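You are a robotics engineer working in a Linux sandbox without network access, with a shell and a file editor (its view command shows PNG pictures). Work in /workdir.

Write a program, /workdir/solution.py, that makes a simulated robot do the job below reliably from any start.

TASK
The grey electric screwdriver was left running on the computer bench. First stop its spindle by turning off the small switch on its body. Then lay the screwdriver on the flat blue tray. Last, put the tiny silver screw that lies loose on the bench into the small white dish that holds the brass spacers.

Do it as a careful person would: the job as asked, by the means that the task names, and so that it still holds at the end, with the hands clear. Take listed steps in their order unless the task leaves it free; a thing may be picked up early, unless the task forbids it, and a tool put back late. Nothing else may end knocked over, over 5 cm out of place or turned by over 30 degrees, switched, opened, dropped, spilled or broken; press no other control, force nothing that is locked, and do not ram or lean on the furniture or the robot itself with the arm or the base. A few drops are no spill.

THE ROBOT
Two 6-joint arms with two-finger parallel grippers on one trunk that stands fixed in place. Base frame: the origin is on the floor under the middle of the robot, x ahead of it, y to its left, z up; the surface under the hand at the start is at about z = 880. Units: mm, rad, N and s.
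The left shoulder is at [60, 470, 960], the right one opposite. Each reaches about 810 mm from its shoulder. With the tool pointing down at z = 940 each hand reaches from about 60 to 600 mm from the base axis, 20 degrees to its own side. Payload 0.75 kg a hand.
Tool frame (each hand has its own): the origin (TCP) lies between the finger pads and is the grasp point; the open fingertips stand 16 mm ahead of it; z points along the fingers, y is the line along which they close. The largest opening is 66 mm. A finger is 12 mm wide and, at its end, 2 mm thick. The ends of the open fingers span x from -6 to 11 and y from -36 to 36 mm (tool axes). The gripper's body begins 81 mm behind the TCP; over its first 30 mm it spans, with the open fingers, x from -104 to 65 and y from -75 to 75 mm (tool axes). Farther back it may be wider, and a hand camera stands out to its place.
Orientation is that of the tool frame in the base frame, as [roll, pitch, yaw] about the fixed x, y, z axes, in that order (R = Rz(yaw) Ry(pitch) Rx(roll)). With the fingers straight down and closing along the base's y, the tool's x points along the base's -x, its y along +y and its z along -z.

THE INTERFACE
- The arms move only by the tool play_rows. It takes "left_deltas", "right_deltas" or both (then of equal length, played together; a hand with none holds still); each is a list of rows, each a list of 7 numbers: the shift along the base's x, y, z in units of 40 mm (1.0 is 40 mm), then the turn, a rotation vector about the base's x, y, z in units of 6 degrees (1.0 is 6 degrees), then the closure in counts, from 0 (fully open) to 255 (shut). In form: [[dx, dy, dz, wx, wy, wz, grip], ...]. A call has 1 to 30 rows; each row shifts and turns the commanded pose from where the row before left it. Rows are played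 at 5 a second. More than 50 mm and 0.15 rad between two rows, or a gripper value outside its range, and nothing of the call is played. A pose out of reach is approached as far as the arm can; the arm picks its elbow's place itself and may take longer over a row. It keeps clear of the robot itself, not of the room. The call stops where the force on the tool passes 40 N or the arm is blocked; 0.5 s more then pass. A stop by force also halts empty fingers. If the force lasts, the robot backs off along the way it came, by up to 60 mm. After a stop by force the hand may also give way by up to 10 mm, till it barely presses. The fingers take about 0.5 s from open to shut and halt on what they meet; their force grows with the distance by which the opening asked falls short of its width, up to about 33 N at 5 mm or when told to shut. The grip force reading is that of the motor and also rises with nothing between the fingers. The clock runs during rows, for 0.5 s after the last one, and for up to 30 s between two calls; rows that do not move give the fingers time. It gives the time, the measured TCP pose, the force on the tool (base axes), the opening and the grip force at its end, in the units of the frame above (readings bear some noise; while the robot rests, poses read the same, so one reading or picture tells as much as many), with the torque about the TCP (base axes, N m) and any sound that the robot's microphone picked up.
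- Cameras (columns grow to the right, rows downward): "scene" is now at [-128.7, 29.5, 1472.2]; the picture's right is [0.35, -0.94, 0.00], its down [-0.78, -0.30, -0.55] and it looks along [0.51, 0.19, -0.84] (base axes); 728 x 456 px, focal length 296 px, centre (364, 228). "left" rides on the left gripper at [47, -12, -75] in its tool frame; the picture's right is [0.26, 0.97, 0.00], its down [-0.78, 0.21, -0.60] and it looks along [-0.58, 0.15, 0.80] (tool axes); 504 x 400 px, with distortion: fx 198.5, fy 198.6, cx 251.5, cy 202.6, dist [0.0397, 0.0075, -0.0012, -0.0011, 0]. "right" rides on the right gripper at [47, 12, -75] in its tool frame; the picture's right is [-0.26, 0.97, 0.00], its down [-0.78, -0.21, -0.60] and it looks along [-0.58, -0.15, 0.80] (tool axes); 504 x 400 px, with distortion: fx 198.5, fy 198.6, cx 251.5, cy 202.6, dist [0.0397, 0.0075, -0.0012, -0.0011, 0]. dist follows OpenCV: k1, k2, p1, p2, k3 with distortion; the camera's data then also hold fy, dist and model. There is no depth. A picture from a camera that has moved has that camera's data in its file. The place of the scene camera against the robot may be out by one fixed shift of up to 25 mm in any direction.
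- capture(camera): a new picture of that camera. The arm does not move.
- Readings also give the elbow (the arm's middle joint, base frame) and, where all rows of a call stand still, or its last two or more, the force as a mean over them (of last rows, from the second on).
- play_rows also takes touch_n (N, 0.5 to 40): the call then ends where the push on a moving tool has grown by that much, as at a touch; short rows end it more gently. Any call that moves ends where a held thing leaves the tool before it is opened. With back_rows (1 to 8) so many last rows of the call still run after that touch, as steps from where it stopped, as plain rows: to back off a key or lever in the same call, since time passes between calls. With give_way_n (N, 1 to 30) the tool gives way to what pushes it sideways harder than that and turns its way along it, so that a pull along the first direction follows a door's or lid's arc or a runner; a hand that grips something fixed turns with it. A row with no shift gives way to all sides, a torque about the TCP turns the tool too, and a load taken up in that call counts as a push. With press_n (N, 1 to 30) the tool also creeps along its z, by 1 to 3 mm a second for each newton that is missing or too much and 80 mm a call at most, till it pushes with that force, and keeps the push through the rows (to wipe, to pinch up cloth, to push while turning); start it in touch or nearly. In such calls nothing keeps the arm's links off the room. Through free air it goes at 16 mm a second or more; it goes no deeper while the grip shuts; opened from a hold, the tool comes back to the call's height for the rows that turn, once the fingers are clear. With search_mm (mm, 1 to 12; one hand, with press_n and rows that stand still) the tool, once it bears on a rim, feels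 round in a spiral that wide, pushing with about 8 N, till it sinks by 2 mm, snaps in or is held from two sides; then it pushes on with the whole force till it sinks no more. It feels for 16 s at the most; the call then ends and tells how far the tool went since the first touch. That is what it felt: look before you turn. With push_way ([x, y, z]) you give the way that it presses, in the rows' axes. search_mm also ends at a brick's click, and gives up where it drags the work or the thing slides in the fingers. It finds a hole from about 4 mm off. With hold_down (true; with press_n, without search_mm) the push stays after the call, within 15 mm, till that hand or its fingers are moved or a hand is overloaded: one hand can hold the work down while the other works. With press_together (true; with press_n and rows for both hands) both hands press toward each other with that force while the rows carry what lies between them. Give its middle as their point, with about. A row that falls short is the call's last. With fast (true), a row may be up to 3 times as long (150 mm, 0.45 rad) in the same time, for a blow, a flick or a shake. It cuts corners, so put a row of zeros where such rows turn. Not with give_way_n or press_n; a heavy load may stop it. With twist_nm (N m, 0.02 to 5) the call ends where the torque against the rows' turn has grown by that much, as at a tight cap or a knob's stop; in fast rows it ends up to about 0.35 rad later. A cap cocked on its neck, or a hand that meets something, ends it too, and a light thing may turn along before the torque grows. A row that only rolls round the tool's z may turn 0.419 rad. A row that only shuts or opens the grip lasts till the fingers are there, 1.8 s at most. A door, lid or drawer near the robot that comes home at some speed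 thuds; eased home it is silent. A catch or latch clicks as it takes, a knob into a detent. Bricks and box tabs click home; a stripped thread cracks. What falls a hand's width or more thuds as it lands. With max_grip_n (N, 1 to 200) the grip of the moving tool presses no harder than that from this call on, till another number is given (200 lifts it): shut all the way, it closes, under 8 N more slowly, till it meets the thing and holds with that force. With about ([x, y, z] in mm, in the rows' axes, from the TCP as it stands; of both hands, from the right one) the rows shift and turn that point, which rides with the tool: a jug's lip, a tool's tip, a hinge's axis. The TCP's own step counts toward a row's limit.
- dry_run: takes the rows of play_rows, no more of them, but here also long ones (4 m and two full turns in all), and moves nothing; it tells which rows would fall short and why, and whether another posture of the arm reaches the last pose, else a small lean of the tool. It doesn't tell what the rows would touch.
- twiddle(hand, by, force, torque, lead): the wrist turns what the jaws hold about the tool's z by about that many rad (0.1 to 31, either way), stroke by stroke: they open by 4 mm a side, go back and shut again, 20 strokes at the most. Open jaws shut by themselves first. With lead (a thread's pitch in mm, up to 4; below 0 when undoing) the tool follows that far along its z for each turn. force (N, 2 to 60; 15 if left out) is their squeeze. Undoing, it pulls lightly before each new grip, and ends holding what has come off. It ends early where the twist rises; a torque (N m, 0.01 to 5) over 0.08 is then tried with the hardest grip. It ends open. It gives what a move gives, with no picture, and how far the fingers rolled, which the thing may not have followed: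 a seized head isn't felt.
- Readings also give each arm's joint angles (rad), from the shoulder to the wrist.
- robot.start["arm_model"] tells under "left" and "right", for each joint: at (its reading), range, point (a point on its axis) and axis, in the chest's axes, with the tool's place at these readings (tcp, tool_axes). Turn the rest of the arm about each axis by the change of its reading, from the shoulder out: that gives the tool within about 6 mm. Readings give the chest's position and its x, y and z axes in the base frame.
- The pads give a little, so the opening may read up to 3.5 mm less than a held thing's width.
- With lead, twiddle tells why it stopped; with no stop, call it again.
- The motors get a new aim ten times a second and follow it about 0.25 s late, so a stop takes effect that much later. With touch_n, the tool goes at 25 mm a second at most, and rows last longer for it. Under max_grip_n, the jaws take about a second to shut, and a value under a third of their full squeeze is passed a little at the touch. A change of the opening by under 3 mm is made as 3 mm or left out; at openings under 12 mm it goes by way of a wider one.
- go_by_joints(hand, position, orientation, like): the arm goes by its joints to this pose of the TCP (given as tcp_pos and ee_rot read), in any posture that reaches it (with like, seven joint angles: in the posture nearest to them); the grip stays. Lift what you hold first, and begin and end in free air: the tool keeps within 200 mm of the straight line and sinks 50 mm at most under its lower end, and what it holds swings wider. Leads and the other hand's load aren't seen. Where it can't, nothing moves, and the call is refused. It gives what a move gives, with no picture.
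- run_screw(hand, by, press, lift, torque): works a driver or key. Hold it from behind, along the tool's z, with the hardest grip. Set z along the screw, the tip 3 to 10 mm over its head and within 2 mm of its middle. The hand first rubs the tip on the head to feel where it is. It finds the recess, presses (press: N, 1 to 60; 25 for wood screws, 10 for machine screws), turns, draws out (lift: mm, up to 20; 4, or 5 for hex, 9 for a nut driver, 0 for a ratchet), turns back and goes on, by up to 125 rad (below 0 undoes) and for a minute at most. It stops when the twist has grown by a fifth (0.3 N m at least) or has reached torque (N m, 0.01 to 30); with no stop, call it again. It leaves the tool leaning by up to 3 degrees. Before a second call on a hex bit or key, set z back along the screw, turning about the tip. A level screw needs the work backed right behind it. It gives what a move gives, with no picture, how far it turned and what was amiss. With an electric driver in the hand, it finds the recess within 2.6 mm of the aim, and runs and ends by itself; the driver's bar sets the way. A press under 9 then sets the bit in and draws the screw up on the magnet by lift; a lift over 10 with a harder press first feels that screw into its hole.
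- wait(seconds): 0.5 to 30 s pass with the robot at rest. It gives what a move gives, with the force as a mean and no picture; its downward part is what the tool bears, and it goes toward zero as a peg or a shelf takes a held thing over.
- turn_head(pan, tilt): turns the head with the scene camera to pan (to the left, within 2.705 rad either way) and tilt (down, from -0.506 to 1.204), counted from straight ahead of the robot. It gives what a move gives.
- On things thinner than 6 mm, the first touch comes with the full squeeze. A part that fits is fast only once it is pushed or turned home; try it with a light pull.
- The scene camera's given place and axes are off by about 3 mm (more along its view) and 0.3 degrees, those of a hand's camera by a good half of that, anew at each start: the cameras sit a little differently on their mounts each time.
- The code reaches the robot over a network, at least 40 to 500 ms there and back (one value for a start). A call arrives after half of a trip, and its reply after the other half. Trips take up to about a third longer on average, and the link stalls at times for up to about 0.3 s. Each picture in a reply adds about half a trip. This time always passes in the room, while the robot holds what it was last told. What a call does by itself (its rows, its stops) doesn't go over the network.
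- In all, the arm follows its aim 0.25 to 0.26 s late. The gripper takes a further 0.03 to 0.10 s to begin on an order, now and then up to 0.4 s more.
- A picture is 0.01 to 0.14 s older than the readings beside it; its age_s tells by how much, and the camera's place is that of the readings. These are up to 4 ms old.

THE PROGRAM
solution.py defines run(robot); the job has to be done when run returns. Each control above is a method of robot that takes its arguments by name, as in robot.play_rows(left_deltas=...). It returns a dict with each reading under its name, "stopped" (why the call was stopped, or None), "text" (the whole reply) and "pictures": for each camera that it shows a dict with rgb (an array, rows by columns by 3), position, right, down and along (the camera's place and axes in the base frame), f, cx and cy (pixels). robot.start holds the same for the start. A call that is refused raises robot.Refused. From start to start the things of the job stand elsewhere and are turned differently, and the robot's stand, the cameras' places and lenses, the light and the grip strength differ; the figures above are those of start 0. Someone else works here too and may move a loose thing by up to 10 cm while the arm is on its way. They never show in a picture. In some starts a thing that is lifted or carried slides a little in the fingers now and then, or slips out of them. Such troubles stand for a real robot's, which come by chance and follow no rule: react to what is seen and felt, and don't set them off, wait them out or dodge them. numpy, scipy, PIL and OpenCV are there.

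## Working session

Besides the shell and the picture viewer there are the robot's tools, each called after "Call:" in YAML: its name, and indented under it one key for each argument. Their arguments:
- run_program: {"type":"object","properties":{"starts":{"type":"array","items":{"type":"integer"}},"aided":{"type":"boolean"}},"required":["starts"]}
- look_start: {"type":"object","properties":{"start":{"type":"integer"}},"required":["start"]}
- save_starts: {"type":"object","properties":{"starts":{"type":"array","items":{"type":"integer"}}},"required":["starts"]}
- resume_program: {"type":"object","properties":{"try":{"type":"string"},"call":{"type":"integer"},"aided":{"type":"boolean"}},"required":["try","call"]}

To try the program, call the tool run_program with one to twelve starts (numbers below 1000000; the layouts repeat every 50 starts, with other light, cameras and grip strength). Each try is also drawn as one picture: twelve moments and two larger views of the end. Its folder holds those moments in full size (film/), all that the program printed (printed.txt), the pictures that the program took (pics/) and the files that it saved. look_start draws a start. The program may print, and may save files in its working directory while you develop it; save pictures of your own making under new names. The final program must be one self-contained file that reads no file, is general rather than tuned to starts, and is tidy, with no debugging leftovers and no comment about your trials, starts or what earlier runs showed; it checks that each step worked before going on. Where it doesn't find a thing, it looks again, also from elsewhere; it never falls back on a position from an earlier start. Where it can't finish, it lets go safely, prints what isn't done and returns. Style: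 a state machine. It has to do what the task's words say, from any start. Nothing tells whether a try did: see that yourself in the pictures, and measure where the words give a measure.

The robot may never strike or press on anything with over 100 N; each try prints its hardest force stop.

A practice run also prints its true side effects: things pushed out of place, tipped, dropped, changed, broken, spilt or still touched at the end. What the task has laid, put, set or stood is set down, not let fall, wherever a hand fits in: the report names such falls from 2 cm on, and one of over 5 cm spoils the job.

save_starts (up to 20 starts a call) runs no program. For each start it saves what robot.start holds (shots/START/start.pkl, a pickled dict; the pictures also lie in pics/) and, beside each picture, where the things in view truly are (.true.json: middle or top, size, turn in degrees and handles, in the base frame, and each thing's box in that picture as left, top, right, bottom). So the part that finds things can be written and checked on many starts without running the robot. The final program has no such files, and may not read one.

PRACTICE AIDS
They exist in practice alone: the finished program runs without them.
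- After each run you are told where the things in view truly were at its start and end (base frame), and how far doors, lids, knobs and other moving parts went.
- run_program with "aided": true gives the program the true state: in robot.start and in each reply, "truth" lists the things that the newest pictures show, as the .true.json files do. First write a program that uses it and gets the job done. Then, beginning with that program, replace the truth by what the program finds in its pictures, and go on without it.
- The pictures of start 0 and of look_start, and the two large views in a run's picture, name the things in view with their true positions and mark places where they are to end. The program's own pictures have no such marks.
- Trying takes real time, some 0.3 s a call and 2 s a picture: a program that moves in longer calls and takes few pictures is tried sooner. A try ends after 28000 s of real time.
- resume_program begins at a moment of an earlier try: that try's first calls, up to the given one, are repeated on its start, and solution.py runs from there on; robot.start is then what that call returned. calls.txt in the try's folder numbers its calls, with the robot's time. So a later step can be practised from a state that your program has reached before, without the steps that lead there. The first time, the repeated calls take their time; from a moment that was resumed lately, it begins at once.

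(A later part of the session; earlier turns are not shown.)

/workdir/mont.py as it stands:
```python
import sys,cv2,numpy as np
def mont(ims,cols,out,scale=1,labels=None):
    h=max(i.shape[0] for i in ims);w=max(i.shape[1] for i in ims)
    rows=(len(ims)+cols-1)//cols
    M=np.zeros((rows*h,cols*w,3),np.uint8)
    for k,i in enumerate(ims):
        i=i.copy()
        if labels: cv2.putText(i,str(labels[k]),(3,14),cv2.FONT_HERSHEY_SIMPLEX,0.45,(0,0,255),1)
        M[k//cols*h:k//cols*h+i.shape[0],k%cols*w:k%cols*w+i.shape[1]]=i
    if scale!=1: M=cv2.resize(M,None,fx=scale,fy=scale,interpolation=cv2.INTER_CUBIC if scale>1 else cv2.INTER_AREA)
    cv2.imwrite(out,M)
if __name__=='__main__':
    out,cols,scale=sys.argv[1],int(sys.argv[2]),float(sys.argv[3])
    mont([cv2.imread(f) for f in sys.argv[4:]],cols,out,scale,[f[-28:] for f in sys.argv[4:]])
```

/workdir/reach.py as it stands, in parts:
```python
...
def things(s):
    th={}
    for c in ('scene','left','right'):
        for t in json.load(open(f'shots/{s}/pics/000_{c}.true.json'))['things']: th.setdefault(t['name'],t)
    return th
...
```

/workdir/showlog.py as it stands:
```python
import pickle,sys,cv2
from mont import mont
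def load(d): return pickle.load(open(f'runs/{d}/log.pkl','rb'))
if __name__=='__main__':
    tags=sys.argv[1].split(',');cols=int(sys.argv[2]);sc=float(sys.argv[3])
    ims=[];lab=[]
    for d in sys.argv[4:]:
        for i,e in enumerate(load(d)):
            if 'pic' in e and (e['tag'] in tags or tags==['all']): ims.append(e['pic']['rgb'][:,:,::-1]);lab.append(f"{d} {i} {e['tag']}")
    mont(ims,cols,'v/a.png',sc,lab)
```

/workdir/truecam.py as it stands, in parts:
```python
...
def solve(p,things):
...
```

View /workdir/v/a.png

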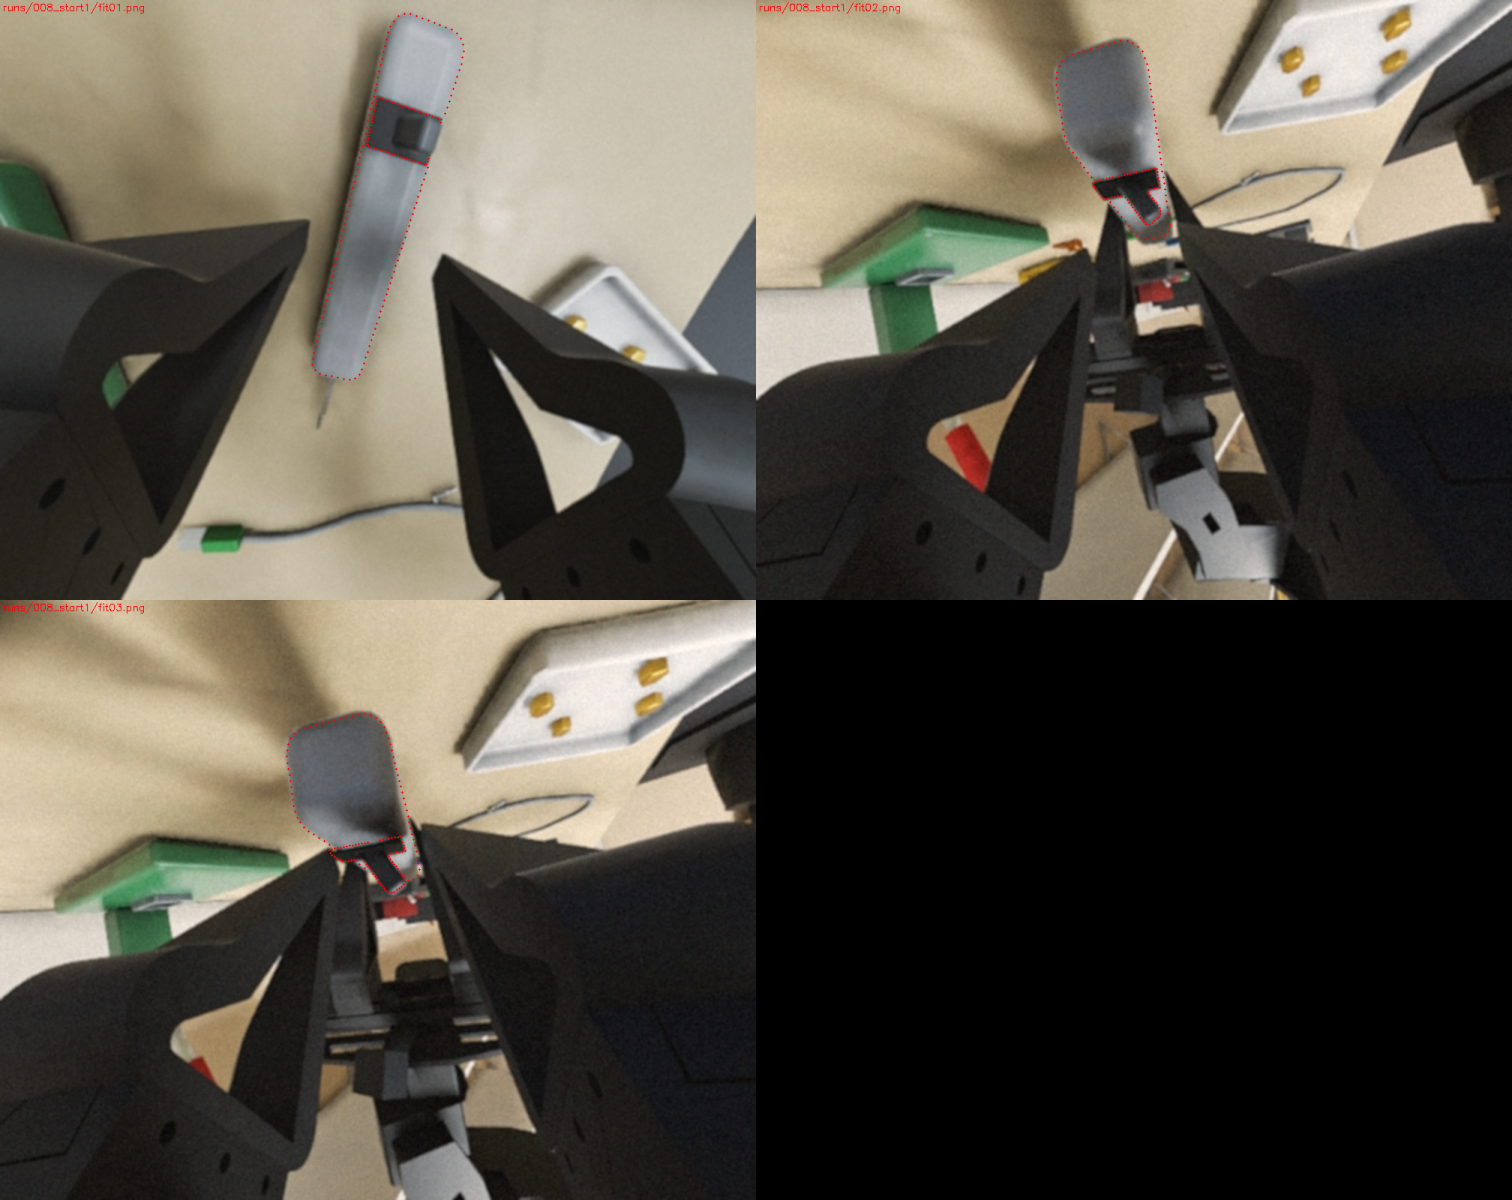

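View /workdir/v/b.png

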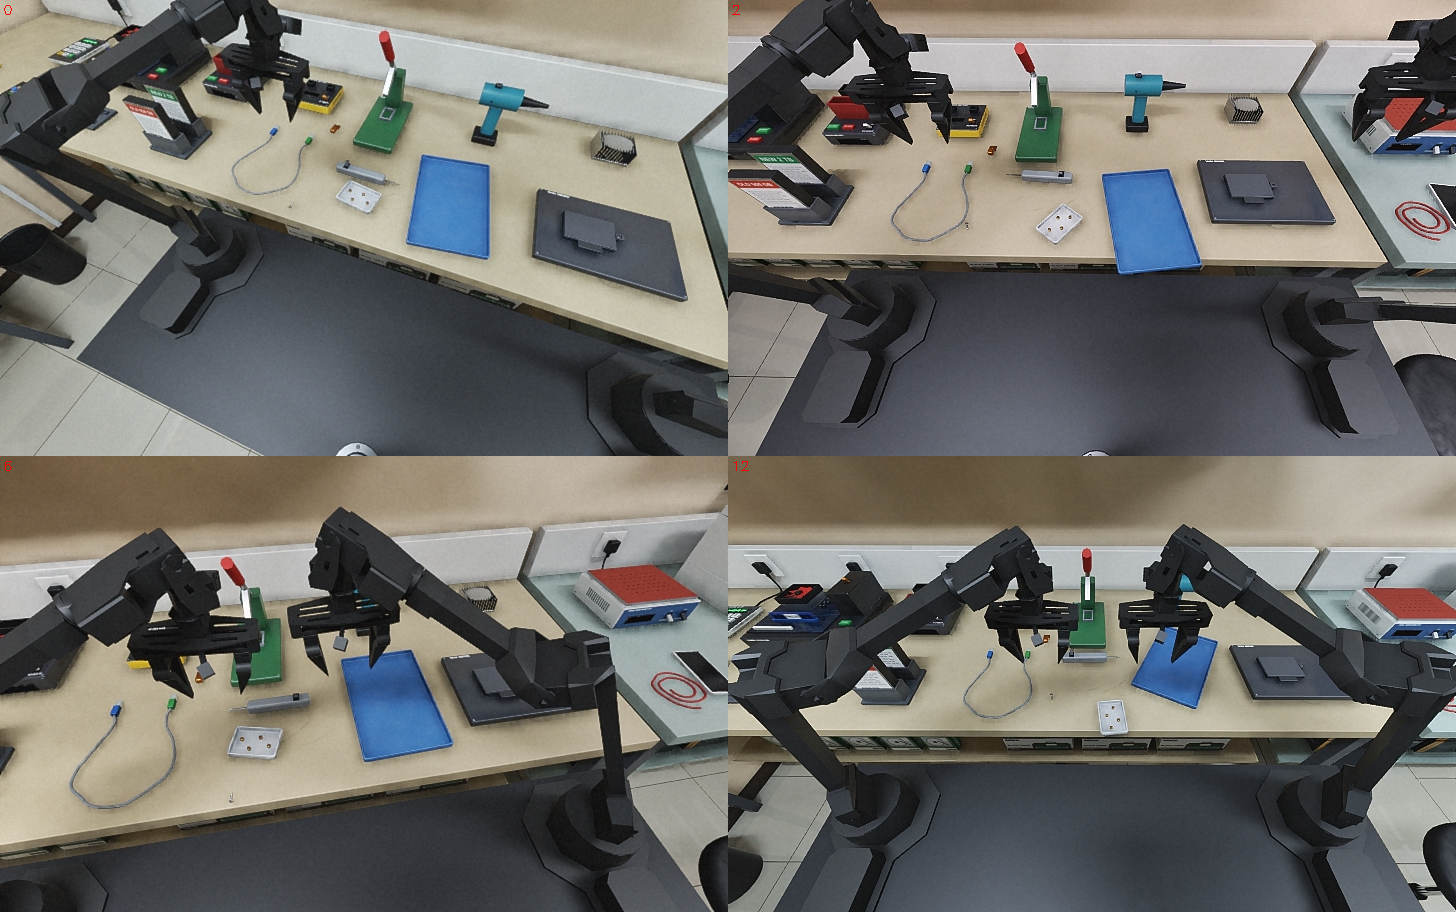

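```bash
cd /workdir; cut -c1-330 runs/008_start1/printed.txt; python3 showlog.py held,end 3 1 008_start1; python3 - <<'E'
import pickle
from showlog import load
L=load('008_start1')
for e in L:
    if e['tag'] in('end',): print(e['read']['text']); print(e['truth'])
E
```

```text
fit [-0.4  0.3 -1. ] [-1.1  3.3 -1.4] in 171 190 sd [0.3 0.2 0.6 0.6 1.7 0.2]
settle 2 [-0.5 -0.5 -1.8]
settle 2 [ 0.9 -1.2 -0.1]
grip 25.6 27.9
[('switch', 28.0, [360.0, 50.0, 936.0], None, None), ('driver', None, [375.0, 111.0, 918.0], 78.0, 2)] [  0.3  -0.6 -10. ]
[('switch', 28.0, [314.0, 55.0, 947.0], None, None), ('driver', None, [341.0, 111.0, 929.0], 67.0, 2)] [ 11.9 -13.   -2.4]
settle 0 [-0.5  1.6 -0.4]
clock: 30.6
left_tcp_pos: [339.1, 112.3, 935.7]
left_ee_rot: [3.114, -0.214, -1.994]
left_force: [8.9, -8.7, -4.2]
left_torque: [-0.05, -0.18, 0.05]
left_opening: 25.6
left_gripper_force: 27.4
left_joint angles: [0.817, 0.337, 0.0, 1.548, 0.225, 1.21, 1.885]
left_elbow: [166.1, 357.0, 1223.0]
right_tcp_pos: [311.7, 36.6, 984.9]
right_ee_rot: [-3.137, 0.957, -2.007]
right_force: [-1.2, -1.9, 4.5]
right_torque: [-0.34, 0.17, 0.03]
right_opening: 30.1
right_gripper_force: 0.0
right_joint angles: [1.103, 0.26, 0.0, 1.777, 0.136, 0.152, -0.155]
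right_elbow: [121.0, -349.7, 1234.9]
right joints allow a turn about the tool's z of: [3.316, -2.967]
chest position: [0.1, -0.0, 959.8]
chest axes: [[1.0, 0.0, 0.0], [0.0, 1.0, 0.0], [0.0, 0.0, 1.0]]
head pan, tilt: [0.031, 0.949]
fit [1.8 0.9 5.6] [ 0.6 -1.4  0.6] in 108 147 sd [0.3 0.5 0.3 1.  0.8 0.5]
settle 7 [1.1 1.4 3.7]
fit [-1.1 -0.3  1.5] [ 2.1 -0.9  0.7] in 85 141 sd [0.4 0.5 0.3 1.1 0.9 0.5]
settle 4 [-0.1 -0.   0. ]
[-68.2   3.6  30.7] [ 1.9 -0.5 -8.6] [-3.  -6.6 -3.4] 25.6 [('switch', 28.0, [310.0, 55.0, 950.0], None, None), ('driver', None, [338.0, 112.0, 932.0], 66.0, 2)] []
[-68.3   2.3  31.9] [ 6.6  0.7 -7.1] [-2.6 -7.  -4. ] 25.6 [('switch', 28.0, [310.0, 55.0, 950.0], None, None), ('driver', None, [338.0, 112.0, 932.0], 66.0, 2)] []
[-68.3   0.1  32.5] [ 5.9  1.3 -6.6] [-2.1 -6.3 -4. ] 25.6 [('switch', 28.0, [310.0, 55.0, 950.0], None, None), ('driver', None, [338.0, 112.0, 932.0], 66.0, 2)] []
[-68.1  -1.8  33.2] [ 3.6  1.  -6.7] [-2. -6. -3.] 25.6 [('switch', 28.0, [310.0, 55.0, 950.0], None, None), ('driver', None, [338.0, 112.0, 932.0], 66.0, 2)] []
[-68.   -3.5  33.7] [ 3.6  1.3 -5.9] [-2.5 -5.1 -3.2] 25.6 [('switch', 28.0, [310.0, 55.0, 950.0], None, None), ('driver', None, [338.0, 112.0, 933.0], 66.0, 2)] []
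[-68.1  -4.6  34.1] [ 1.8  2.2 -7.1] [-3.6 -5.  -3.6] 25.6 [('switch', 27.8, [311.0, 55.0, 951.0], None, None), ('driver', None, [338.0, 112.0, 933.0], 66.0, 2)] []
[-68.   -5.   34.8] [ 3.1  2.5 -5.4] [-2.8 -6.4 -2.6] 25.6 [('switch', 27.0, [311.0, 55.0, 951.0], None, None), ('driver', None, [338.0, 112.0, 933.0], 67.0, 2)] []
[-68.   -5.4  35.1] [-1.3  3.8 -7.1] [-2.8 -6.5 -2.7] 25.6 [('switch', 26.9, [311.0, 55.0, 951.0], None, None), ('driver', None, [339.0, 112.0, 933.0], 67.0, 2)] []
[-67.8  -5.7  35.6] [ 2.6  4.2 -6.5] [-2.9 -5.7 -3. ] 25.6 [('switch', 26.1, [312.0, 55.0, 952.0], None, None), ('driver', None, [339.0, 112.0, 933.0], 67.0, 2)] []
[-67.8  -6.3  36. ] [ 3.5  3.7 -6.7] [-3.1 -6.8 -1.8] 25.6 [('switch', 25.8, [312.0, 55.0, 952.0], None, None), ('driver', None, [339.0, 112.0, 934.0], 67.0, 1)] []
[-67.7  -7.1  36.2] [ 0.2  5.1 -6.9] [-2.3 -6.4 -3.1] 25.6 [('switch', 25.3, [312.0, 55.0, 952.0], None, None), ('driver', None, [339.0, 112.0, 934.0], 67.0, 1)] []
[-67.7  -7.5  36.6] [-1.5  5.6 -6.4] [-3.5 -7.8 -2.1] 25.6 [('switch', 25.1, [313.0, 55.0, 952.0], None, None), ('driver', None, [339.0, 112.0, 934.0], 67.0, 1)] []
[-67.6  -8.1  37. ] [ 0.8  4.5 -5.4] [-3.3 -7.1 -2.5] 25.6 [('switch', 24.6, [313.0, 54.0, 953.0], None, None), ('driver', None, [340.0, 112.0, 935.0], 67.0, 1)] []
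[-67.4  -9.2  37.5] [-1.8  7.1 -6.1] [-3.2 -9.  -1.3] 25.6 [('switch', 22.8, [314.0, 54.0, 953.0], None, None), ('driver', None, [340.0, 112.0, 935.0], 68.0, 1)] []
[('switch', -27.9, [318.0, 52.0, 953.0], None, None), ('driver', None, [340.0, 111.0, 935.0], 67.0, 1)]
clock: 63.9
left_tcp_pos: [339.1, 111.7, 940.9]
left_ee_rot: [3.122, -0.222, -1.998]
left_force: [0.6, -2.0, -3.9]
left_torque: [-0.21, -0.42, 0.1]
left_opening: 25.6
left_gripper_force: 27.8
left_joint angles: [0.817, 0.325, 0.0, 1.548, 0.229, 1.208, 1.883]
left_elbow: [164.1, 359.1, 1225.1]
right_tcp_pos: [329.9, 21.7, 1019.6]
right_ee_rot: [3.136, 0.932, -2.011]
right_force: [3.7, 9.8, -5.1]
right_torque: [0.24, -0.27, -0.06]
right_opening: 30.1
right_gripper_force: 0.0
right_joint angles: [1.042, 0.206, 0.0, 1.714, 0.265, 0.304, -0.309]
right_elbow: [120.0, -367.0, 1241.8]
right joints allow a turn about the tool's z of: [3.316, -2.793]
chest position: [0.1, -0.0, 959.8]
chest axes: [[1.0, 0.0, 0.0], [0.0, 1.0, 0.0], [0.0, 0.0, 1.0]]
head pan, tilt: [0.031, 0.949]
heard: click
[{'name': 'electric screwdriver switch', 'centre': [318.0, 52.0, 953.0], 'handles': [[320.0, 51.0, 957.0]], 'moves': 'turns', 'axis': [-0.39, -0.92, -0.02], 'pivot': [315.0, 53.0, 947.0], 'now': -27.9, 'shut_open': [-28.0, 28.0]}, {'name': 'electric screwdriver', 'centre': [340.0, 111.0, 935.0], 'size': [185.0, 26.0, 26.0], 'yaw': 67.0, 'tilt': 1, 'foot_top_z': [920.0, 950.0]}, {'name': 'repair tray', 'centre': [282.0, -156.0, 887.0], 'size': [300.0, 190.0, 14.0], 'yaw': 84.0, 'tilt': 0, 'foot_top_z': [880.0, 894.0]}, {'name': 'hex screw', 'centre': [309.0, 273.0, 884.0], 'size': [8.0, 19.0, 7.0], 'yaw': -61.0, 'tilt': 0, 'foot_top_z': [880.0, 887.0]}, {'name': 'parts dish', 'centre': [244.0, 152.0, 887.0], 'size': [100.0, 70.0, 14.0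], 'yaw': 143.0, 'tilt': 0, 'foot_top_z': [880.0, 894.0]}, {'name': 'brass board spacer', 'centre': [263.0, 129.0, 887.0], 'size': [9.0, 9.0, 6.0], 'yaw': 150.0, 'tilt': 0, 'foot_top_z': [884.0, 890.0]}, {'name': 'brass board spacer', 'centre': [257.0, 158.0, 887.0], 'size': [9.0, 9.0, 6.0], 'yaw': 173.0, 'tilt': 0, 'foot_top_z': [884.0, 890.0]}, {'name': 'brass board spacer', 'centre': [227.0, 146.0, 887.0], 'size': [9.0, 9.0, 6.0], 'yaw': -164.0, 'tilt': 0, 'foot_top_z': [884.0, 890.0]}, {'name': 'brass board spacer', 'centre': [223.0, 176.0, 887.0], 'size': [9.0, 9.0, 6.0], 'yaw': -141.0, 'tilt': 0, 'foot_top_z': [884.0, 890.0]}, {'name': 'network plug', 'centre': [477.0, 320.0, 886.0], 'size': [14.0, 12.0, 42.0], 'yaw': -90.0, 'tilt': 90, 'foot_top_z': [880.0, 892.0]}, {'name': 'cable lug', 'centre': [550.0, 270.0, 887.0], 'size': [22.0, 42.0, 15.0], 'yaw': 90.0, 'tilt': 0, 'foot_top_z': [880.0, 895.0]}, {'name': 'patch cable', 'centre': [330.0, 380.0, 883.0], 'corners': [[282.0, 463.0, 883.0], [278.0, 302.0, 883.0], [455.0, 320.0, 886.0], [455.0, 440.0, 886.0]], 'top_z': 886.0}, {'name': 'crimping press', 'centre': [618.0, 130.0, 945.0], 'size': [120.0, 240.0, 130.0], 'yaw': -90.0, 'tilt': 0, 'foot_top_z': [880.0, 1010.0]}, {'name': 'crimping press lever', 'centre': [621.0, 130.0, 1087.0], 'handles': [[592.0, 130.0, 1133.0]], 'moves': 'turns', 'axis': [0.0, -1.0, 0.0], 'pivot': [708.0, 130.0, 995.0], 'now': -0.0, 'shut_open': [0.0, 50.0]}, {'name': 'network plug', 'centre': [477.0, 440.0, 886.0], 'size': [14.0, 12.0, 42.0], 'yaw': -90.0, 'tilt': 90, 'foot_top_z': [880.0, 892.0]}, {'name': 'air duster', 'centre': [668.0, -205.0, 964.0], 'size': [170.0, 56.0, 168.0], 'yaw': -90.0, 'tilt': 0, 'foot_top_z': [880.0, 1048.0]}]
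```

View /workdir/v/a.png

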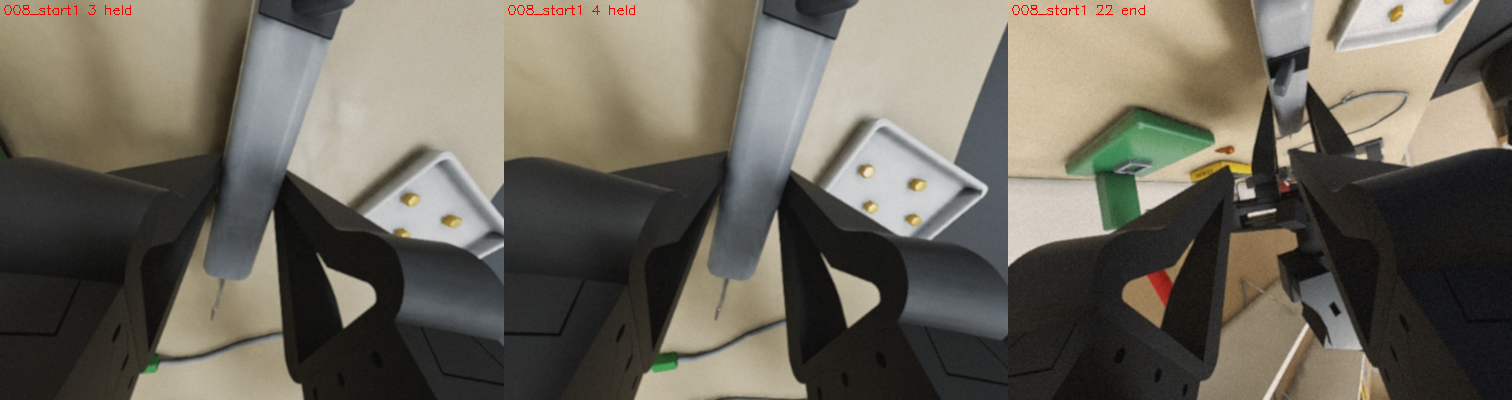

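```bash
cd /workdir; cat > /tmp/t.py <<'E'
import numpy as np,cv2,pickle
from showlog import load
def ref(pic):
    g=np.log(cv2.GaussianBlur(pic['rgb'].astype(np.float32),(0,0),0.7)+6)
    L=g.mean(2);U=g[...,2]-g[...,0];V=g[...,1]-(g[...,0]+g[...,2])/2
    m=(L>np.percentile(L,90)-0.6)&(U<-0.04)&(U>-0.6)&(abs(V-0.04)<0.08)
    d=L<np.percentile(L,10)
    return '%.2f %.2f %.2f n%d dk %.2f'%(np.median(L[m]),np.median(U[m]),np.median(V[m]),m.sum()//1000,np.median(L[d]))
for d in ('005_start3','005_start12'):
    for e in load(d): print(d,e['tag'],e['side'],ref(e['pic']))
U=[]
for s in range(40):
    st=pickle.load(open(f'shots/{s}/start.pkl','rb'))
    U.append([float(ref(st['pictures'][c]).split()[1]) for c in('scene','left','right')])
print(np.min(U,0),np.max(U,0))
print([k for k in load('008_start1')[-2]['read'] if 'hear' in k or 'sound' in k], load('008_start1')[-2]['read'].get('heard'))
print(st.keys())
E
PYTHONPATH=. python3 /tmp/t.py; python3 showlog.py screw,dish,tray 4 0.75 005_start3 005_start12
```

```text
Traceback (most recent call last):
  File "/tmp/t.py", line 1, in <module>
    import numpy as np,cv2,pickle
ModuleNotFoundError: No module named 'cv2'
```

View /workdir/v/a.png

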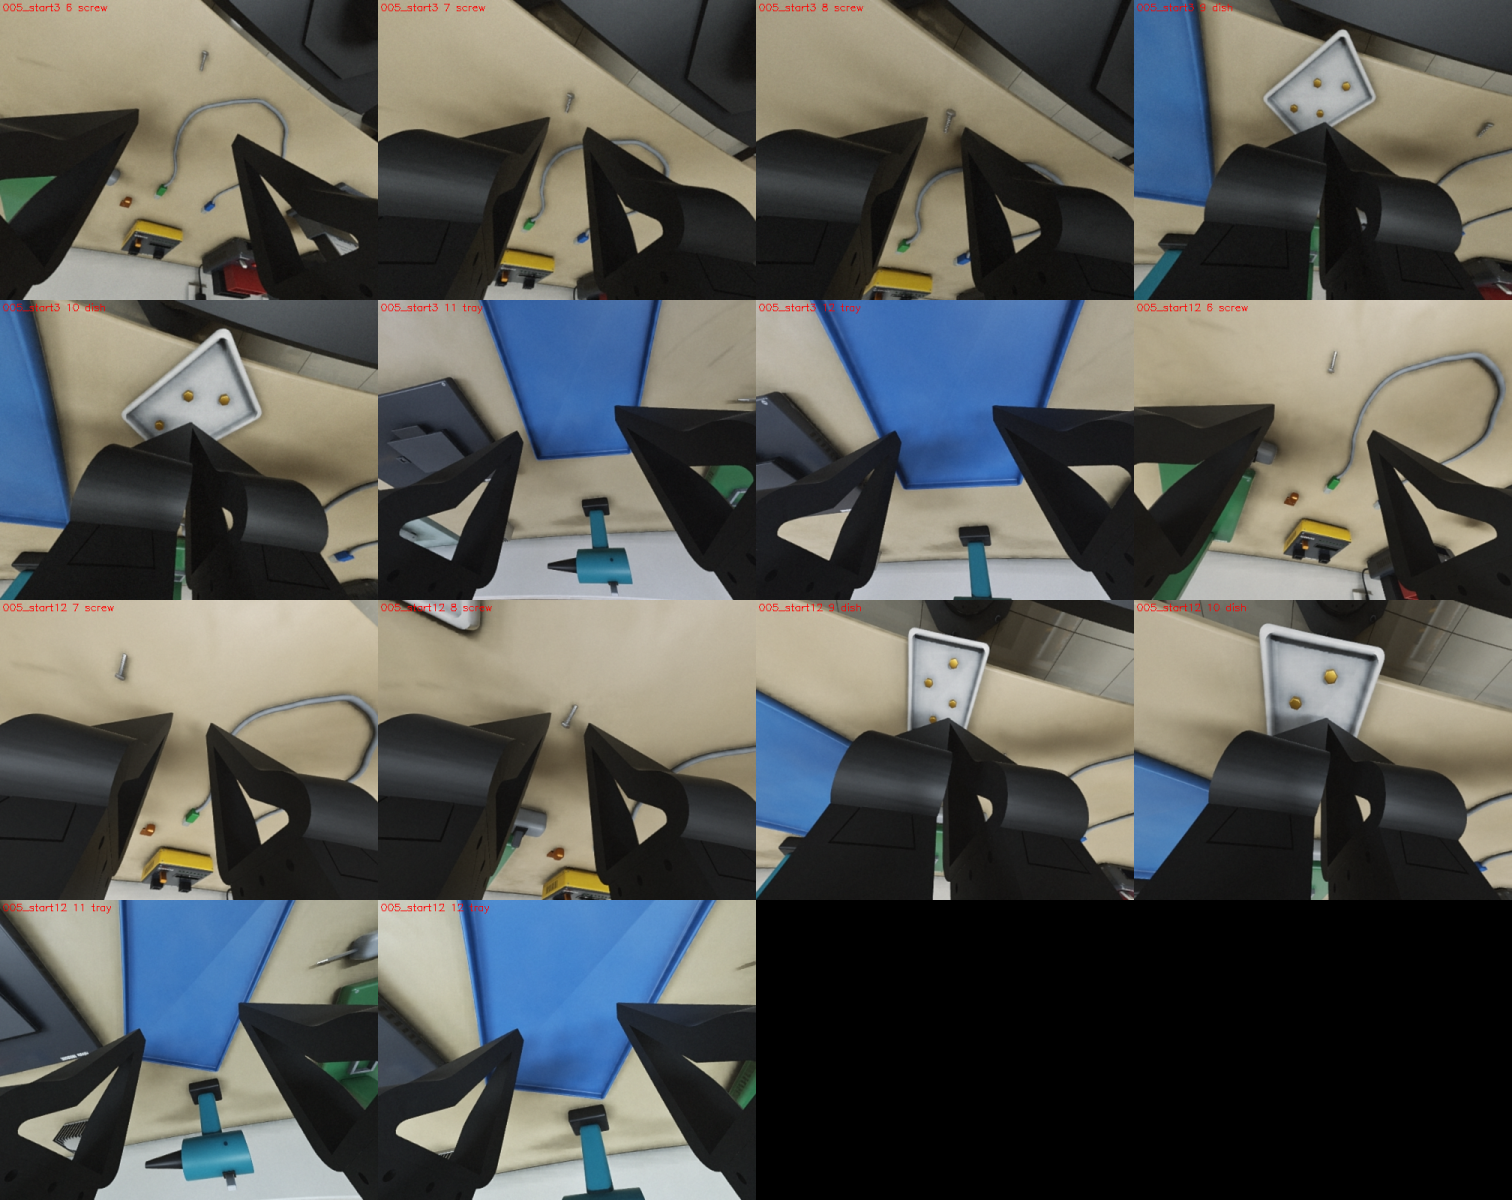

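```bash
cd /workdir; python3 - < /tmp/t.py
```

```text
Traceback (most recent call last):
  File "<stdin>", line 10, in <module>
KeyError: 'pic'
```

```bash
cd /workdir; sed -i "s/for e in load(d): print/for e in [e for e in load(d) if 'pic' in e]: print/" /tmp/t.py; python3 - < /tmp/t.py
```

```text
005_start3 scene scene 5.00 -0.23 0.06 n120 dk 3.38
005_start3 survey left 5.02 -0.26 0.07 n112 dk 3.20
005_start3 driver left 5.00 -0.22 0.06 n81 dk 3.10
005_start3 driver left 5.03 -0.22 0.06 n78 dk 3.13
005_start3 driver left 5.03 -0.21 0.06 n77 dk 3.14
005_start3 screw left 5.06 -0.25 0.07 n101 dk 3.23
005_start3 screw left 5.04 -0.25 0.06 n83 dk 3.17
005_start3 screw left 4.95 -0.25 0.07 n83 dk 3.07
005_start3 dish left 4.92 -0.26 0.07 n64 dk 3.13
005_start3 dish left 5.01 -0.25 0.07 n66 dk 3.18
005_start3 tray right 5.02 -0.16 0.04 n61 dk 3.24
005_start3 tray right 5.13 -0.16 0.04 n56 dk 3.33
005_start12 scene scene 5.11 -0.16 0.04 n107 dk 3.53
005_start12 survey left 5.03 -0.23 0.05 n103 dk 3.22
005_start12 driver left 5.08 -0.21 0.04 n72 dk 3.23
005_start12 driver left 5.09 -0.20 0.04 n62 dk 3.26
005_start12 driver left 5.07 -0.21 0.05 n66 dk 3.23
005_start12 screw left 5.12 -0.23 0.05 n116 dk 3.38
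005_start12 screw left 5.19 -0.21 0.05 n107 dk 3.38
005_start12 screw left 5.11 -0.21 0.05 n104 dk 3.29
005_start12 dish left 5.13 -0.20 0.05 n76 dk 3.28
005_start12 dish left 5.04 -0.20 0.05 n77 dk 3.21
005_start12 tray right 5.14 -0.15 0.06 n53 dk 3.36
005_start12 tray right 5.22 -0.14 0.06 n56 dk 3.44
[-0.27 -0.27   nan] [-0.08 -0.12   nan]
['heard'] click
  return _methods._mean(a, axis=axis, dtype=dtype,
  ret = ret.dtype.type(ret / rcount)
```

```bash
cd /workdir; mkdir -p src; cat > src/a_vision.py <<'E'
"""Switch the electric screwdriver off, lay it on the blue tray, put the loose screw in the dish.

The scene camera finds the things; a hand's own camera then fits a thing's outline, which gives
its pose relative to the fingers whatever the arm's readings are off by. Lengths are in mm.
"""
import cv2
import numpy as np
from scipy.spatial.transform import Rotation

BENCH = 880.0
WORK_AREA = (120.0, 680.0, -480.0, 520.0)      # x from, x to, y from, y to
UP = np.array([0.0, 0.0, 1.0])


# ---------------------------------------------------------------- geometry

def turn(vector):
    return Rotation.from_rotvec(vector).as_matrix()


def turn_vector(matrix):
    return Rotation.from_matrix(matrix).as_rotvec()


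def wrap(angle):
    return (angle + np.pi) % (2 * np.pi) - np.pi


def heading(angle):
    return np.array([np.cos(angle), np.sin(angle), 0.0])


def flat_distance(a, b):
    return np.linalg.norm(np.asarray(a)[..., :2] - np.asarray(b)[..., :2], axis=-1)


def ramp(value, zero, one):
    return np.clip((value - zero) / (one - zero), 0, 1).astype(np.float32)


class Pose:
    """A rigid pose; called with points of its own frame, it gives them in the outer frame."""

    def __init__(self, pos, rot=np.eye(3)):
        self.pos, self.rot = np.array(pos, float), rot

    @classmethod
    def level(cls, pos, yaw):
        return cls(pos, turn(yaw * UP))

    def __call__(self, points):
        return np.asarray(points, float) @ self.rot.T + self.pos

    def __matmul__(self, inner):
        return Pose(self(inner.pos), self.rot @ inner.rot)

    def inverse(self):
        return Pose(-self.pos @ self.rot, self.rot.T)

    def shifted(self, shift):
        return Pose(self.pos + shift, self.rot)

    @property
    def yaw(self):
        return np.arctan2(self.rot[1, 0], self.rot[0, 0])

    @property
    def tilt(self):
        return np.arccos(np.clip(self.rot[2, 2], -1, 1))


def rounded_box(low, high, radius):
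    """Points whose convex hull is a box with rounded edges."""
    middle, half = np.add(low, high) / 2, np.subtract(high, low) / 2 - radius
    steps = np.linspace(0, np.pi / 2, 5)
    octant = np.array([np.cos(b) * heading(a) + np.sin(b) * UP for a in steps for b in steps])
    signs = [np.array([i, j, k]) for i in (-1, 1) for j in (-1, 1) for k in (-1, 1)]
    return np.vstack([middle + sign * (half + radius * octant) for sign in signs])


# ---------------------------------------------------------------- the things

class Thing:
    """patches: (colour, weight, x from, x to, y from, y to), its look from above.
    solids: (colour, points), the convex parts that make its outline; later ones hide earlier ones."""

    def __init__(self, name, height, patches, solids, least_score):
        self.name, self.height, self.patches = name, height, patches
        self.solids, self.least_score = solids, least_score


def surround(colour, weight, x0, x1, half, gap):
    """Patches all round a rectangle."""
    far = gap + 10
    return [(colour, weight / 3, x0, x1, half + gap, half + far),
            (colour, weight / 3, x0, x1, -half - far, -half - gap),
            (colour, weight / 6, x1 + gap, x1 + far, -half, half),
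            (colour, weight / 6, x0 - far, x0 - gap, -half, half)]


# The screwdriver's x points to its bit. Its toggle leans to +y when on and to -y when off.
BODY = rounded_box([-92.5, -12.8, -12.8], [50, 12.8, 12.8], 6.3)
PLATE = rounded_box([-69, -11, 12.5], [-55, 11, 14], 0.2)
TOGGLE = rounded_box([-4.3, -3.5, 0], [4.3, 3.5, 16], 1.7)
TOGGLE_ON, TOGGLE_OFF = (Pose([-62, 0, 12.7], turn([lean, 0, 0])) for lean in (-0.49, 0.49))
DRIVER_PATCHES = [("grey", 0.8, -45, 48, -9, 9), ("grey", 0.2, -90, -78, -9, 9),
                  ("dark", 0.6, -68, -56, -8, 8), ("dark", -0.6, -45, 48, -8, 8),
                  *surround("grey", -1, -92, 50, 13, 12)]
DRIVER, DRIVER_OFF = (
    Thing("screwdriver", 26, DRIVER_PATCHES,
          [("grey", BODY), ("dark", PLATE), ("dark", toggle(TOGGLE))], 0.5)
    for toggle in (TOGGLE_ON, TOGGLE_OFF))
TRAY = Thing("tray", 14, [("blue", 1, -145, 145, -90, 90), *surround("blue", -1, -150, 150, 95, 4)],
             [("blue", rounded_box([-150, -95, -7], [150, 95, 7], 2))], 0.5)
DISH = Thing("dish", 14, [("white", 1, -48, 48, -33, 33), *surround("white", -1, -50, 50, 35, 6)],
             [("white", rounded_box([-50, -35, -7], [50, 35, 7], 2))], 0.5)


# ---------------------------------------------------------------- seeing

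class View:
    """A picture with its camera. Colours are judged against the bench top, whatever the light."""

    def __init__(self, picture, shift=0.0):
        axes = np.array([picture["right"], picture["down"], picture["along"]], float).T
        self.camera = Pose(np.add(picture["position"], shift), Rotation.from_matrix(axes).as_matrix())
        self.focal = np.array([picture["f"], picture.get("fy", picture["f"])])
        self.centre = np.array([picture["cx"], picture["cy"]])
        self.distortion = picture.get("dist", np.zeros(5))
        self.rgb = np.asarray(picture["rgb"], np.float32)
        red, green, blue = cv2.split(np.log(cv2.GaussianBlur(self.rgb, (0, 0), 0.7) + 6))
        light, cold, lush = (red + green + blue) / 3, blue - red, green - (red + blue) / 2
        bright = light > np.percentile(light, 90) - 0.6
        bench = bright & (abs(cold + 0.25) < 0.25) & (abs(lush - 0.04) < 0.08)
        bench = bench if bench.sum() > 500 else bright
        bench &= abs(cold - np.percentile(cold[bench], 40)) < 0.09
        self.light, self.cold, self.lush = light, cold, lush = [
            channel - np.median(channel[bench]) for channel in (light, cold, lush)]
        neutral = ramp(cold, 0.8, 0.55) * ramp(lush, 0.12, 0.04)
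        self.colour = {
            "grey": neutral * ramp(cold, 0.0, 0.24) * ramp(light, -1.5, -1.1),
            "white": neutral * ramp(cold, 0.02, 0.16) * ramp(light, -0.6, -0.25),
            "blue": ramp(cold, 0.4, 0.9) * ramp(light, -1.6, -1.2),
            "dark": ramp(light, -0.2, -1.4),
            "black": ramp(light, -1.1, -1.5),
            "brass": ramp(cold, -0.3, -0.6) * ramp(light, -1.2, -0.9),
            "bench": ramp(abs(cold + 0.03), 0.2, 0.13) * ramp(abs(lush), 0.09, 0.06) * ramp(light, -0.9, -0.7)}

    def project(self, points):
        local = self.camera.inverse()(points)
        depth = np.maximum(local[..., 2], 1e-3)
        x, y = np.clip(local[..., 0] / depth, -3, 3), np.clip(local[..., 1] / depth, -3, 3)
        k1, k2, p1, p2 = self.distortion[:4]
        r2 = x * x + y * y
        gain = 1 + k1 * r2 + k2 * r2 * r2
        bent = [x * gain + 2 * p1 * x * y + p2 * (r2 + 2 * x * x),
                y * gain + 2 * p2 * x * y + p1 * (r2 + 2 * y * y)]
        return np.stack(bent, -1) * self.focal + self.centre

    @staticmethod
    def sample(image, pixels, outside=0.0):
        pixels = np.asarray(pixels, np.float32)
        rows = pixels.reshape(-1, pixels.shape[-2], 2)
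        values = cv2.remap(image, rows[..., 0], rows[..., 1], cv2.INTER_LINEAR, borderValue=outside)
        return values.reshape(pixels.shape[:-1] + image.shape[2:])

    def at(self, colour, points, outside=0.0):
        """How much of a colour is seen at these points of the room."""
        return self.sample(self.colour[colour], self.project(points), outside)


def grid(area, z, step):
    x, y = np.meshgrid(np.arange(area[0], area[1], step), np.arange(area[2], area[3], step), indexing="ij")
    return np.stack([x, y, np.full_like(x, z)], -1)


def around(point, reach):
    return point[0] - reach, point[0] + reach, point[1] - reach, point[1] + reach


def search(view, thing, area=WORK_AREA):
    """The pose in the area that best matches the thing's look from above, or None."""
    size = np.abs([patch[2:] for patch in thing.patches]).max() * 1.25
    step = 2.5 if size < 160 else 5.0
    points = grid(area, BENCH + 0.7 * thing.height, step)
    maps = {colour: view.at(colour, points) for colour in {patch[0] for patch in thing.patches}}
    offsets = grid(around((0, 0), size // step * step + step / 2), 0, step) + [step / 2, step / 2, 0]
    offsets = offsets[:-1, :-1] if len(offsets) % 2 == 0 else offsets
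    best_score, best = thing.least_score, None
    for yaw in np.radians(np.arange(0, 360, 5)):
        x, y, _ = np.moveaxis(offsets @ turn(yaw * UP), -1, 0)
        kernels = dict.fromkeys(maps, 0)
        for colour, weight, x0, x1, y0, y1 in thing.patches:
            patch = (x >= x0) & (x <= x1) & (y >= y0) & (y <= y1)
            kernels[colour] = kernels[colour] + weight * patch / patch.sum()
        score = sum(cv2.filter2D(maps[colour], -1, kernels[colour], borderType=cv2.BORDER_CONSTANT)
                    for colour in maps)
        if score.max() > best_score:
            best_score = score.max()
            best = Pose.level(points.reshape(-1, 3)[score.argmax()] - 0.2 * thing.height * UP, yaw)
    search.score = best_score
    return best


def silhouette(view, solid, pose):
    """Points on a convex solid's outline (in its own frame), their pixels and outward normals."""
    local = (view.camera.inverse() @ pose)(solid)
    depth = np.maximum(local[:, 2], 5)
    pixels = local[:, :2] / depth[:, None] * view.focal
    hull = cv2.convexHull(pixels.astype(np.float32), returnPoints=False)[:, 0]
    hull = np.r_[hull, hull[0]]
    way = np.r_[0, np.cumsum(np.linalg.norm(np.diff(pixels[hull], axis=0), axis=1))]
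    stops = np.linspace(0, way[-1], int(np.clip(way[-1] / 3, 16, 400)), endpoint=False)
    weighted = np.stack([np.interp(stops, way, column / depth[hull]) for column in solid[hull].T], 1)
    points = weighted / np.interp(stops, way, 1 / depth[hull])[:, None]
    pixels = view.project(pose(points))
    along = np.roll(pixels, -1, 0) - np.roll(pixels, 1, 0)
    return points, pixels, along[:, ::-1] * [1, -1] / (np.linalg.norm(along, axis=1)[:, None] + 1e-9)


def outline(view, thing, pose):
    """Per solid: its colour and the part of its silhouette that the thing's other solids leave free."""
    parts = [silhouette(view, solid, pose) for _, solid in thing.solids]
    for index, (points, pixels, normals) in enumerate(parts):
        free = np.ones(len(points), bool)
        for other in set(range(1, len(parts))) - {index}:
            cover = parts[other][1].astype(np.float32)
            free &= np.array([cv2.pointPolygonTest(cover, tuple(pixel), True) < -1.5 for pixel in pixels])
        if free.any():
            yield thing.solids[index][0], points[free], pixels[free], normals[free]


def find_edges(view, colour, pixels, normals, reach):
    """Per outline point: the pixel where the colour ends, whether that is clear, whether it is in view."""
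    offsets = np.arange(-reach - 2, reach + 2.1, 0.5)
    rays = pixels[:, None] + offsets[:, None] * normals[:, None]
    profile = view.sample(view.colour[colour], rays, np.nan)
    windows = np.lib.stride_tricks.sliding_window_view(profile, 9, axis=1)
    fall, offsets = np.nan_to_num(windows @ [1, 1, 1, 1, 0, -1, -1, -1, -1] / 4), offsets[4:-4]
    peak = np.clip(np.argmax(fall * (1 - 0.35 * (offsets / reach) ** 2), 1), 1, len(offsets) - 2)
    before, top, after = (fall[np.arange(len(peak)), peak + k] for k in (-1, 0, 1))
    offset = offsets[peak] + 0.25 * np.clip((before - after) / np.minimum(before - 2 * top + after, -1e-6), -2, 2)
    edge = pixels + normals * offset[:, None]
    in_view = view.sample(view.colour["black"], edge + 2.5 * normals, 1.0) < 0.5
    return edge, (top > 0.15) & in_view, in_view


def fit(view, thing, guess, spread, reach=0, about=(0, 0, 0)):
    """Fit the thing's outline to the picture: the pose, or None where too little of it agrees.

    spread: how far the guess may be off (sideways, height, tilt, yaw); reach: pixels to search first.
    """
    pivot = guess(about)

    def moved(change):
        rot = turn(change[3:]) @ guess.rot
        return Pose(pivot + change[:3] - rot @ about, rot)

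    stiffness = 1 / np.array(spread, float)[[0, 0, 1, 2, 2, 3]] ** 2
    change = np.zeros(6)
    if reach:
        shifts = grid(around((0, 0), reach), 0, 2.0)[..., :2].reshape(-1, 1, 2)
        score = np.zeros(len(shifts))
        for colour, _, pixels, normals in outline(view, thing, guess):
            soft = cv2.GaussianBlur(view.colour[colour], (0, 0), 2)
            inner, outer = (view.sample(soft, pixels + side * normals + shifts, np.nan) for side in (-3, 3))
            score += np.nan_to_num(inner - outer).sum(1)
        free = np.diag(stiffness[:3] ** -0.5)
        slope = (view.project(pivot + np.eye(3)) - view.project(pivot)).T
        change[:3] = free @ np.linalg.pinv(slope @ free) @ shifts[score.argmax(), 0]
    for width in (10, 8, 6, 4, 3, 3):
        parts = [(points, normals, *find_edges(view, colour, pixels, normals, width))
                 for colour, points, pixels, normals in outline(view, thing, moved(change))]
        points, normals, edges, clear, in_view = (np.concatenate(column) for column in zip(*parts))
        if clear.sum() < 20:
            return None

        def misfit(trial):
            return ((view.project(moved(trial)(points[clear])) - edges[clear]) * normals[clear]).sum(1)

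        for _ in range(3):
            error = misfit(change)
            slope = np.stack([(misfit(change + d) - error) / d.sum() for d in np.diag([0.01] * 3 + [1e-4] * 3)], 1)
            weight = 0.25 / (1 + (4 * error / width) ** 2)
            normal = slope.T @ (weight[:, None] * slope) + np.diag(stiffness)
            change = change - np.linalg.solve(normal, slope.T @ (weight * error) + stiffness * change)
    fit.info = ((abs(misfit(change)) < 1.2).sum(), in_view.sum(), len(in_view))
    return moved(change) if (abs(misfit(change)) < 1.2).sum() > 0.6 * in_view.sum() else None
E
cat > t_scene.py <<'E'
import sys,pickle,time;sys.path.insert(0,'src')
from a_vision import *
from reach import things
np.set_printoptions(precision=1,suppress=True,linewidth=200)
N={'electric screwdriver':DRIVER,'repair tray':TRAY,'parts dish':DISH}
for s in range(40):
    st=pickle.load(open(f'shots/{s}/start.pkl','rb'));th=things(s);v=View(st['pictures']['scene'])
    out='%2d'%s;t0=time.time()
    for n in ('repair tray','parts dish','electric screwdriver'):
        T=N[n];p=search(v,T);sc=search.score
        if p is None: out+=' | NONE';continue
        fit.info=None;q=fit(v,T,p,(10,15 if T is TRAY else .1,1e-3,.1))
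        if q is None: out+=' | nofit %.2f %s'%(sc,fit.info);q=p;continue
        e=q.pos-th[n]['centre'];a=np.degrees(q.yaw)-th[n]['yaw'];m=360 if T is DRIVER else 180
        out+=' | %.2f %4.0f %4.0f %4.0f a%5.1f %.2f'%(sc,*e,(a+m/2)%m-m/2,fit.info[0]/fit.info[1])
        if T is TRAY: v=View(st['pictures']['scene'],(887-q.pos[2])*UP)
    print(out,'%.1fs'%(time.time()-t0))
E
python3 t_scene.py
```

```text
 0 | 0.99   12   14  -24 a -0.3 1.00 | 0.94   12   19    0 a  0.1 1.00 | 1.27   12   19   -0 a -1.6 0.98 1.1s
 1 | 0.99   11   10   -8 a  0.5 1.00 | 0.90   10   14    0 a  1.2 1.00 | 1.22   12   14   -0 a  1.2 0.96 1.0s
 2 | 0.98   -6   -9  -13 a -0.0 1.00 | 0.93   -3   -7    0 a -0.4 1.00 | 1.30   -2   -7   -0 a  0.8 0.98 1.0s
 3 | 0.99   17  -15  -13 a  0.6 1.00 | 0.91   16  -13    0 a  0.5 0.85 | 1.32   20  -10   -0 a  0.2 1.00 1.0s
 4 | 0.96   11   14  -25 a  0.1 0.97 | 0.93   12   17    0 a -0.3 0.97 | 1.25   11   18   -0 a  1.0 1.00 1.0s
 5 | 1.00    1   10  -21 a -0.1 1.00 | 0.92   -3   15    0 a -0.1 1.00 | 1.25   -0   14   -0 a -0.0 0.96 1.0s
 6 | 0.96    4   11  -15 a  0.1 0.99 | 0.95    4   16    0 a -1.5 1.00 | 1.37    5   14   -0 a  0.8 0.98 1.0s
 7 | 1.00   10   14  -17 a  0.4 0.98 | 0.91    6   18    0 a  0.9 1.00 | 1.32    9   18   -0 a  0.7 0.96 1.0s
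 8 | 0.99   18   -3  -16 a -0.1 1.00 | 0.94   16   -1    0 a -0.5 1.00 | 1.25   19    0   -0 a  0.8 1.00 1.0s
 9 | 1.00    6   16  -19 a  0.1 1.00 | 0.91    4   19    0 a  1.1 0.98 | 1.33    4   20   -0 a -0.1 1.00 1.0s
10 | 0.99    7   12  -15 a -0.1 1.00 | 0.95    7   18    0 a -0.1 1.00 | 1.41   10   15   -0 a  0.4 1.00 1.0s
11 | 1.00   -0   -6  -16 a -0.3 1.00 | 0.90   -0   -0    0 a -0.2 1.00 | 1.22    3    3   -0 a -1.4 1.00 1.0s
12 | 0.84   -7  -15  -14 a -0.1 0.78 | 0.95   -7  -15    0 a  0.2 1.00 | 1.19   -6  -14    0 a -2.6 0.90 1.0s
13 | 0.99    6   14  -19 a -0.2 0.99 | 0.92    5   19    0 a -1.5 1.00 | 1.26    6   20   -0 a -0.7 1.00 1.0s
14 | 0.99    3  -11  -13 a  0.5 1.00 | 0.93    3   -7    0 a -0.6 1.00 | 1.31    4   -5   -0 a -2.4 0.91 1.0s
15 | 0.95    4  -14   -8 a -0.6 1.00 | 0.90    4   -9    0 a -0.1 1.00 | 1.37    7  -10   -0 a  0.2 0.98 1.0s
16 | 0.99   26  -11  -25 a  0.4 0.98 | 0.92   25   -3    0 a  1.0 1.00 | 1.26   29   -5   -0 a -0.2 0.95 1.0s
17 | 0.91    3   -4  -23 a  0.2 0.96 | 0.94    1    0    0 a  0.6 1.00 | nofit 1.15 None 1.0s
18 | 0.99   -8    2  -14 a -0.2 0.99 | 0.88   -9    7    0 a -1.4 0.93 | 1.42   -5    7   -0 a -0.9 1.00 1.0s
19 | 0.90   15    5  -12 a  0.2 0.92 | 0.91   16    7    0 a -1.9 0.98 | 1.35   17    6   -0 a  0.4 1.00 1.0s
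20 | 1.00    4   13  -16 a  0.1 1.00 | 0.91    5   16    0 a  0.4 1.00 | 1.40    7   14   -0 a  1.0 0.98 1.0s
21 | 1.00   26   11  -15 a -0.2 1.00 | 0.92   26   14    0 a  0.3 1.00 | 1.29   29   16   -0 a  1.5 0.93 1.0s
22 | 0.99    9   17  -17 a  0.7 1.00 | 0.93    7   21    0 a  1.2 1.00 | 1.30   10   22   -0 a -0.6 0.98 1.0s
23 | 0.99   20   -0  -16 a  0.4 1.00 | 0.91   18    2    0 a  0.9 1.00 | 1.31   21    2   -0 a  1.3 1.00 1.0s
24 | 0.97    3  -22  -24 a  0.3 0.96 | 0.94    2  -16    0 a -0.5 1.00 | 1.24    4  -17   -0 a  1.2 0.98 1.0s
25 | 0.99   19  -11  -22 a  0.2 1.00 | 0.94   17   -7    0 a -0.1 1.00 | 1.32   21   -5   -0 a -1.0 0.72 1.0s
26 | 1.00   17    8  -19 a -0.4 1.00 | 0.93   18   12    0 a -0.4 1.00 | 1.37   20   12   -0 a  0.5 1.00 1.0s
27 | 0.99   -3    6  -15 a  0.8 1.00 | 0.92   -6    8    0 a  1.2 0.85 | 1.26   -2    8    0 a  0.4 1.00 1.0s
28 | 1.00   19   -1  -17 a -0.3 1.00 | 0.87   18    3    0 a  0.1 0.86 | 1.32   21    4   -0 a -1.0 0.98 1.0s
29 | 1.00   18  -16  -20 a  0.1 0.99 | 0.93   16  -11    0 a  0.0 0.95 | 1.21   18  -11   -0 a -1.3 0.94 1.0s
30 | 1.00    6   10  -18 a  0.1 1.00 | 0.91    4   16    0 a -0.2 1.00 | 1.29    6   15   -0 a  0.6 0.96 1.0s
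31 | 1.00   -8   -6  -22 a  0.0 0.99 | 0.94   -5   -2    0 a  0.1 1.00 | 1.31   -3   -2   -0 a  0.4 1.00 1.0s
32 | 0.99   11    9  -17 a  0.3 1.00 | 0.95   11   13    0 a -0.1 1.00 | 1.22   14   15   -0 a -1.2 0.98 1.0s
33 | 0.98    1   -1  -14 a  0.3 0.99 | 0.94    1    1    0 a  0.3 1.00 | 1.41    5    1   -0 a  1.0 1.00 1.0s
34 | 0.99   21    4  -17 a -0.1 0.99 | 0.91   22   10    0 a -0.1 1.00 | 1.30   26    8   -0 a  0.1 0.92 1.0s
35 | 0.99   -0  -12  -21 a  0.2 1.00 | 0.94    2   -7    0 a  0.5 1.00 | 1.29    3   -6   -0 a  0.7 0.98 1.0s
36 | 1.00   -5   -9  -19 a  0.3 0.99 | 0.93   -6   -3    0 a  0.7 0.86 | 1.30   -3   -5   -0 a  0.2 1.00 1.1s
37 | 0.99    4    6  -23 a  0.1 1.00 | 0.94    3   12    0 a  1.0 0.81 | 1.29    6   12   -0 a  1.2 0.98 1.0s
38 | 1.00   13    3  -15 a -0.1 1.00 | 0.92   12    7    0 a  0.0 0.98 | 1.34   12    7   -0 a  0.9 1.00 1.0s
39 | 1.00  -15    2  -13 a  0.3 0.99 | 0.92  -14    4    0 a  0.4 0.87 | 1.49  -12    4   -0 a -0.1 1.00 1.1s
```

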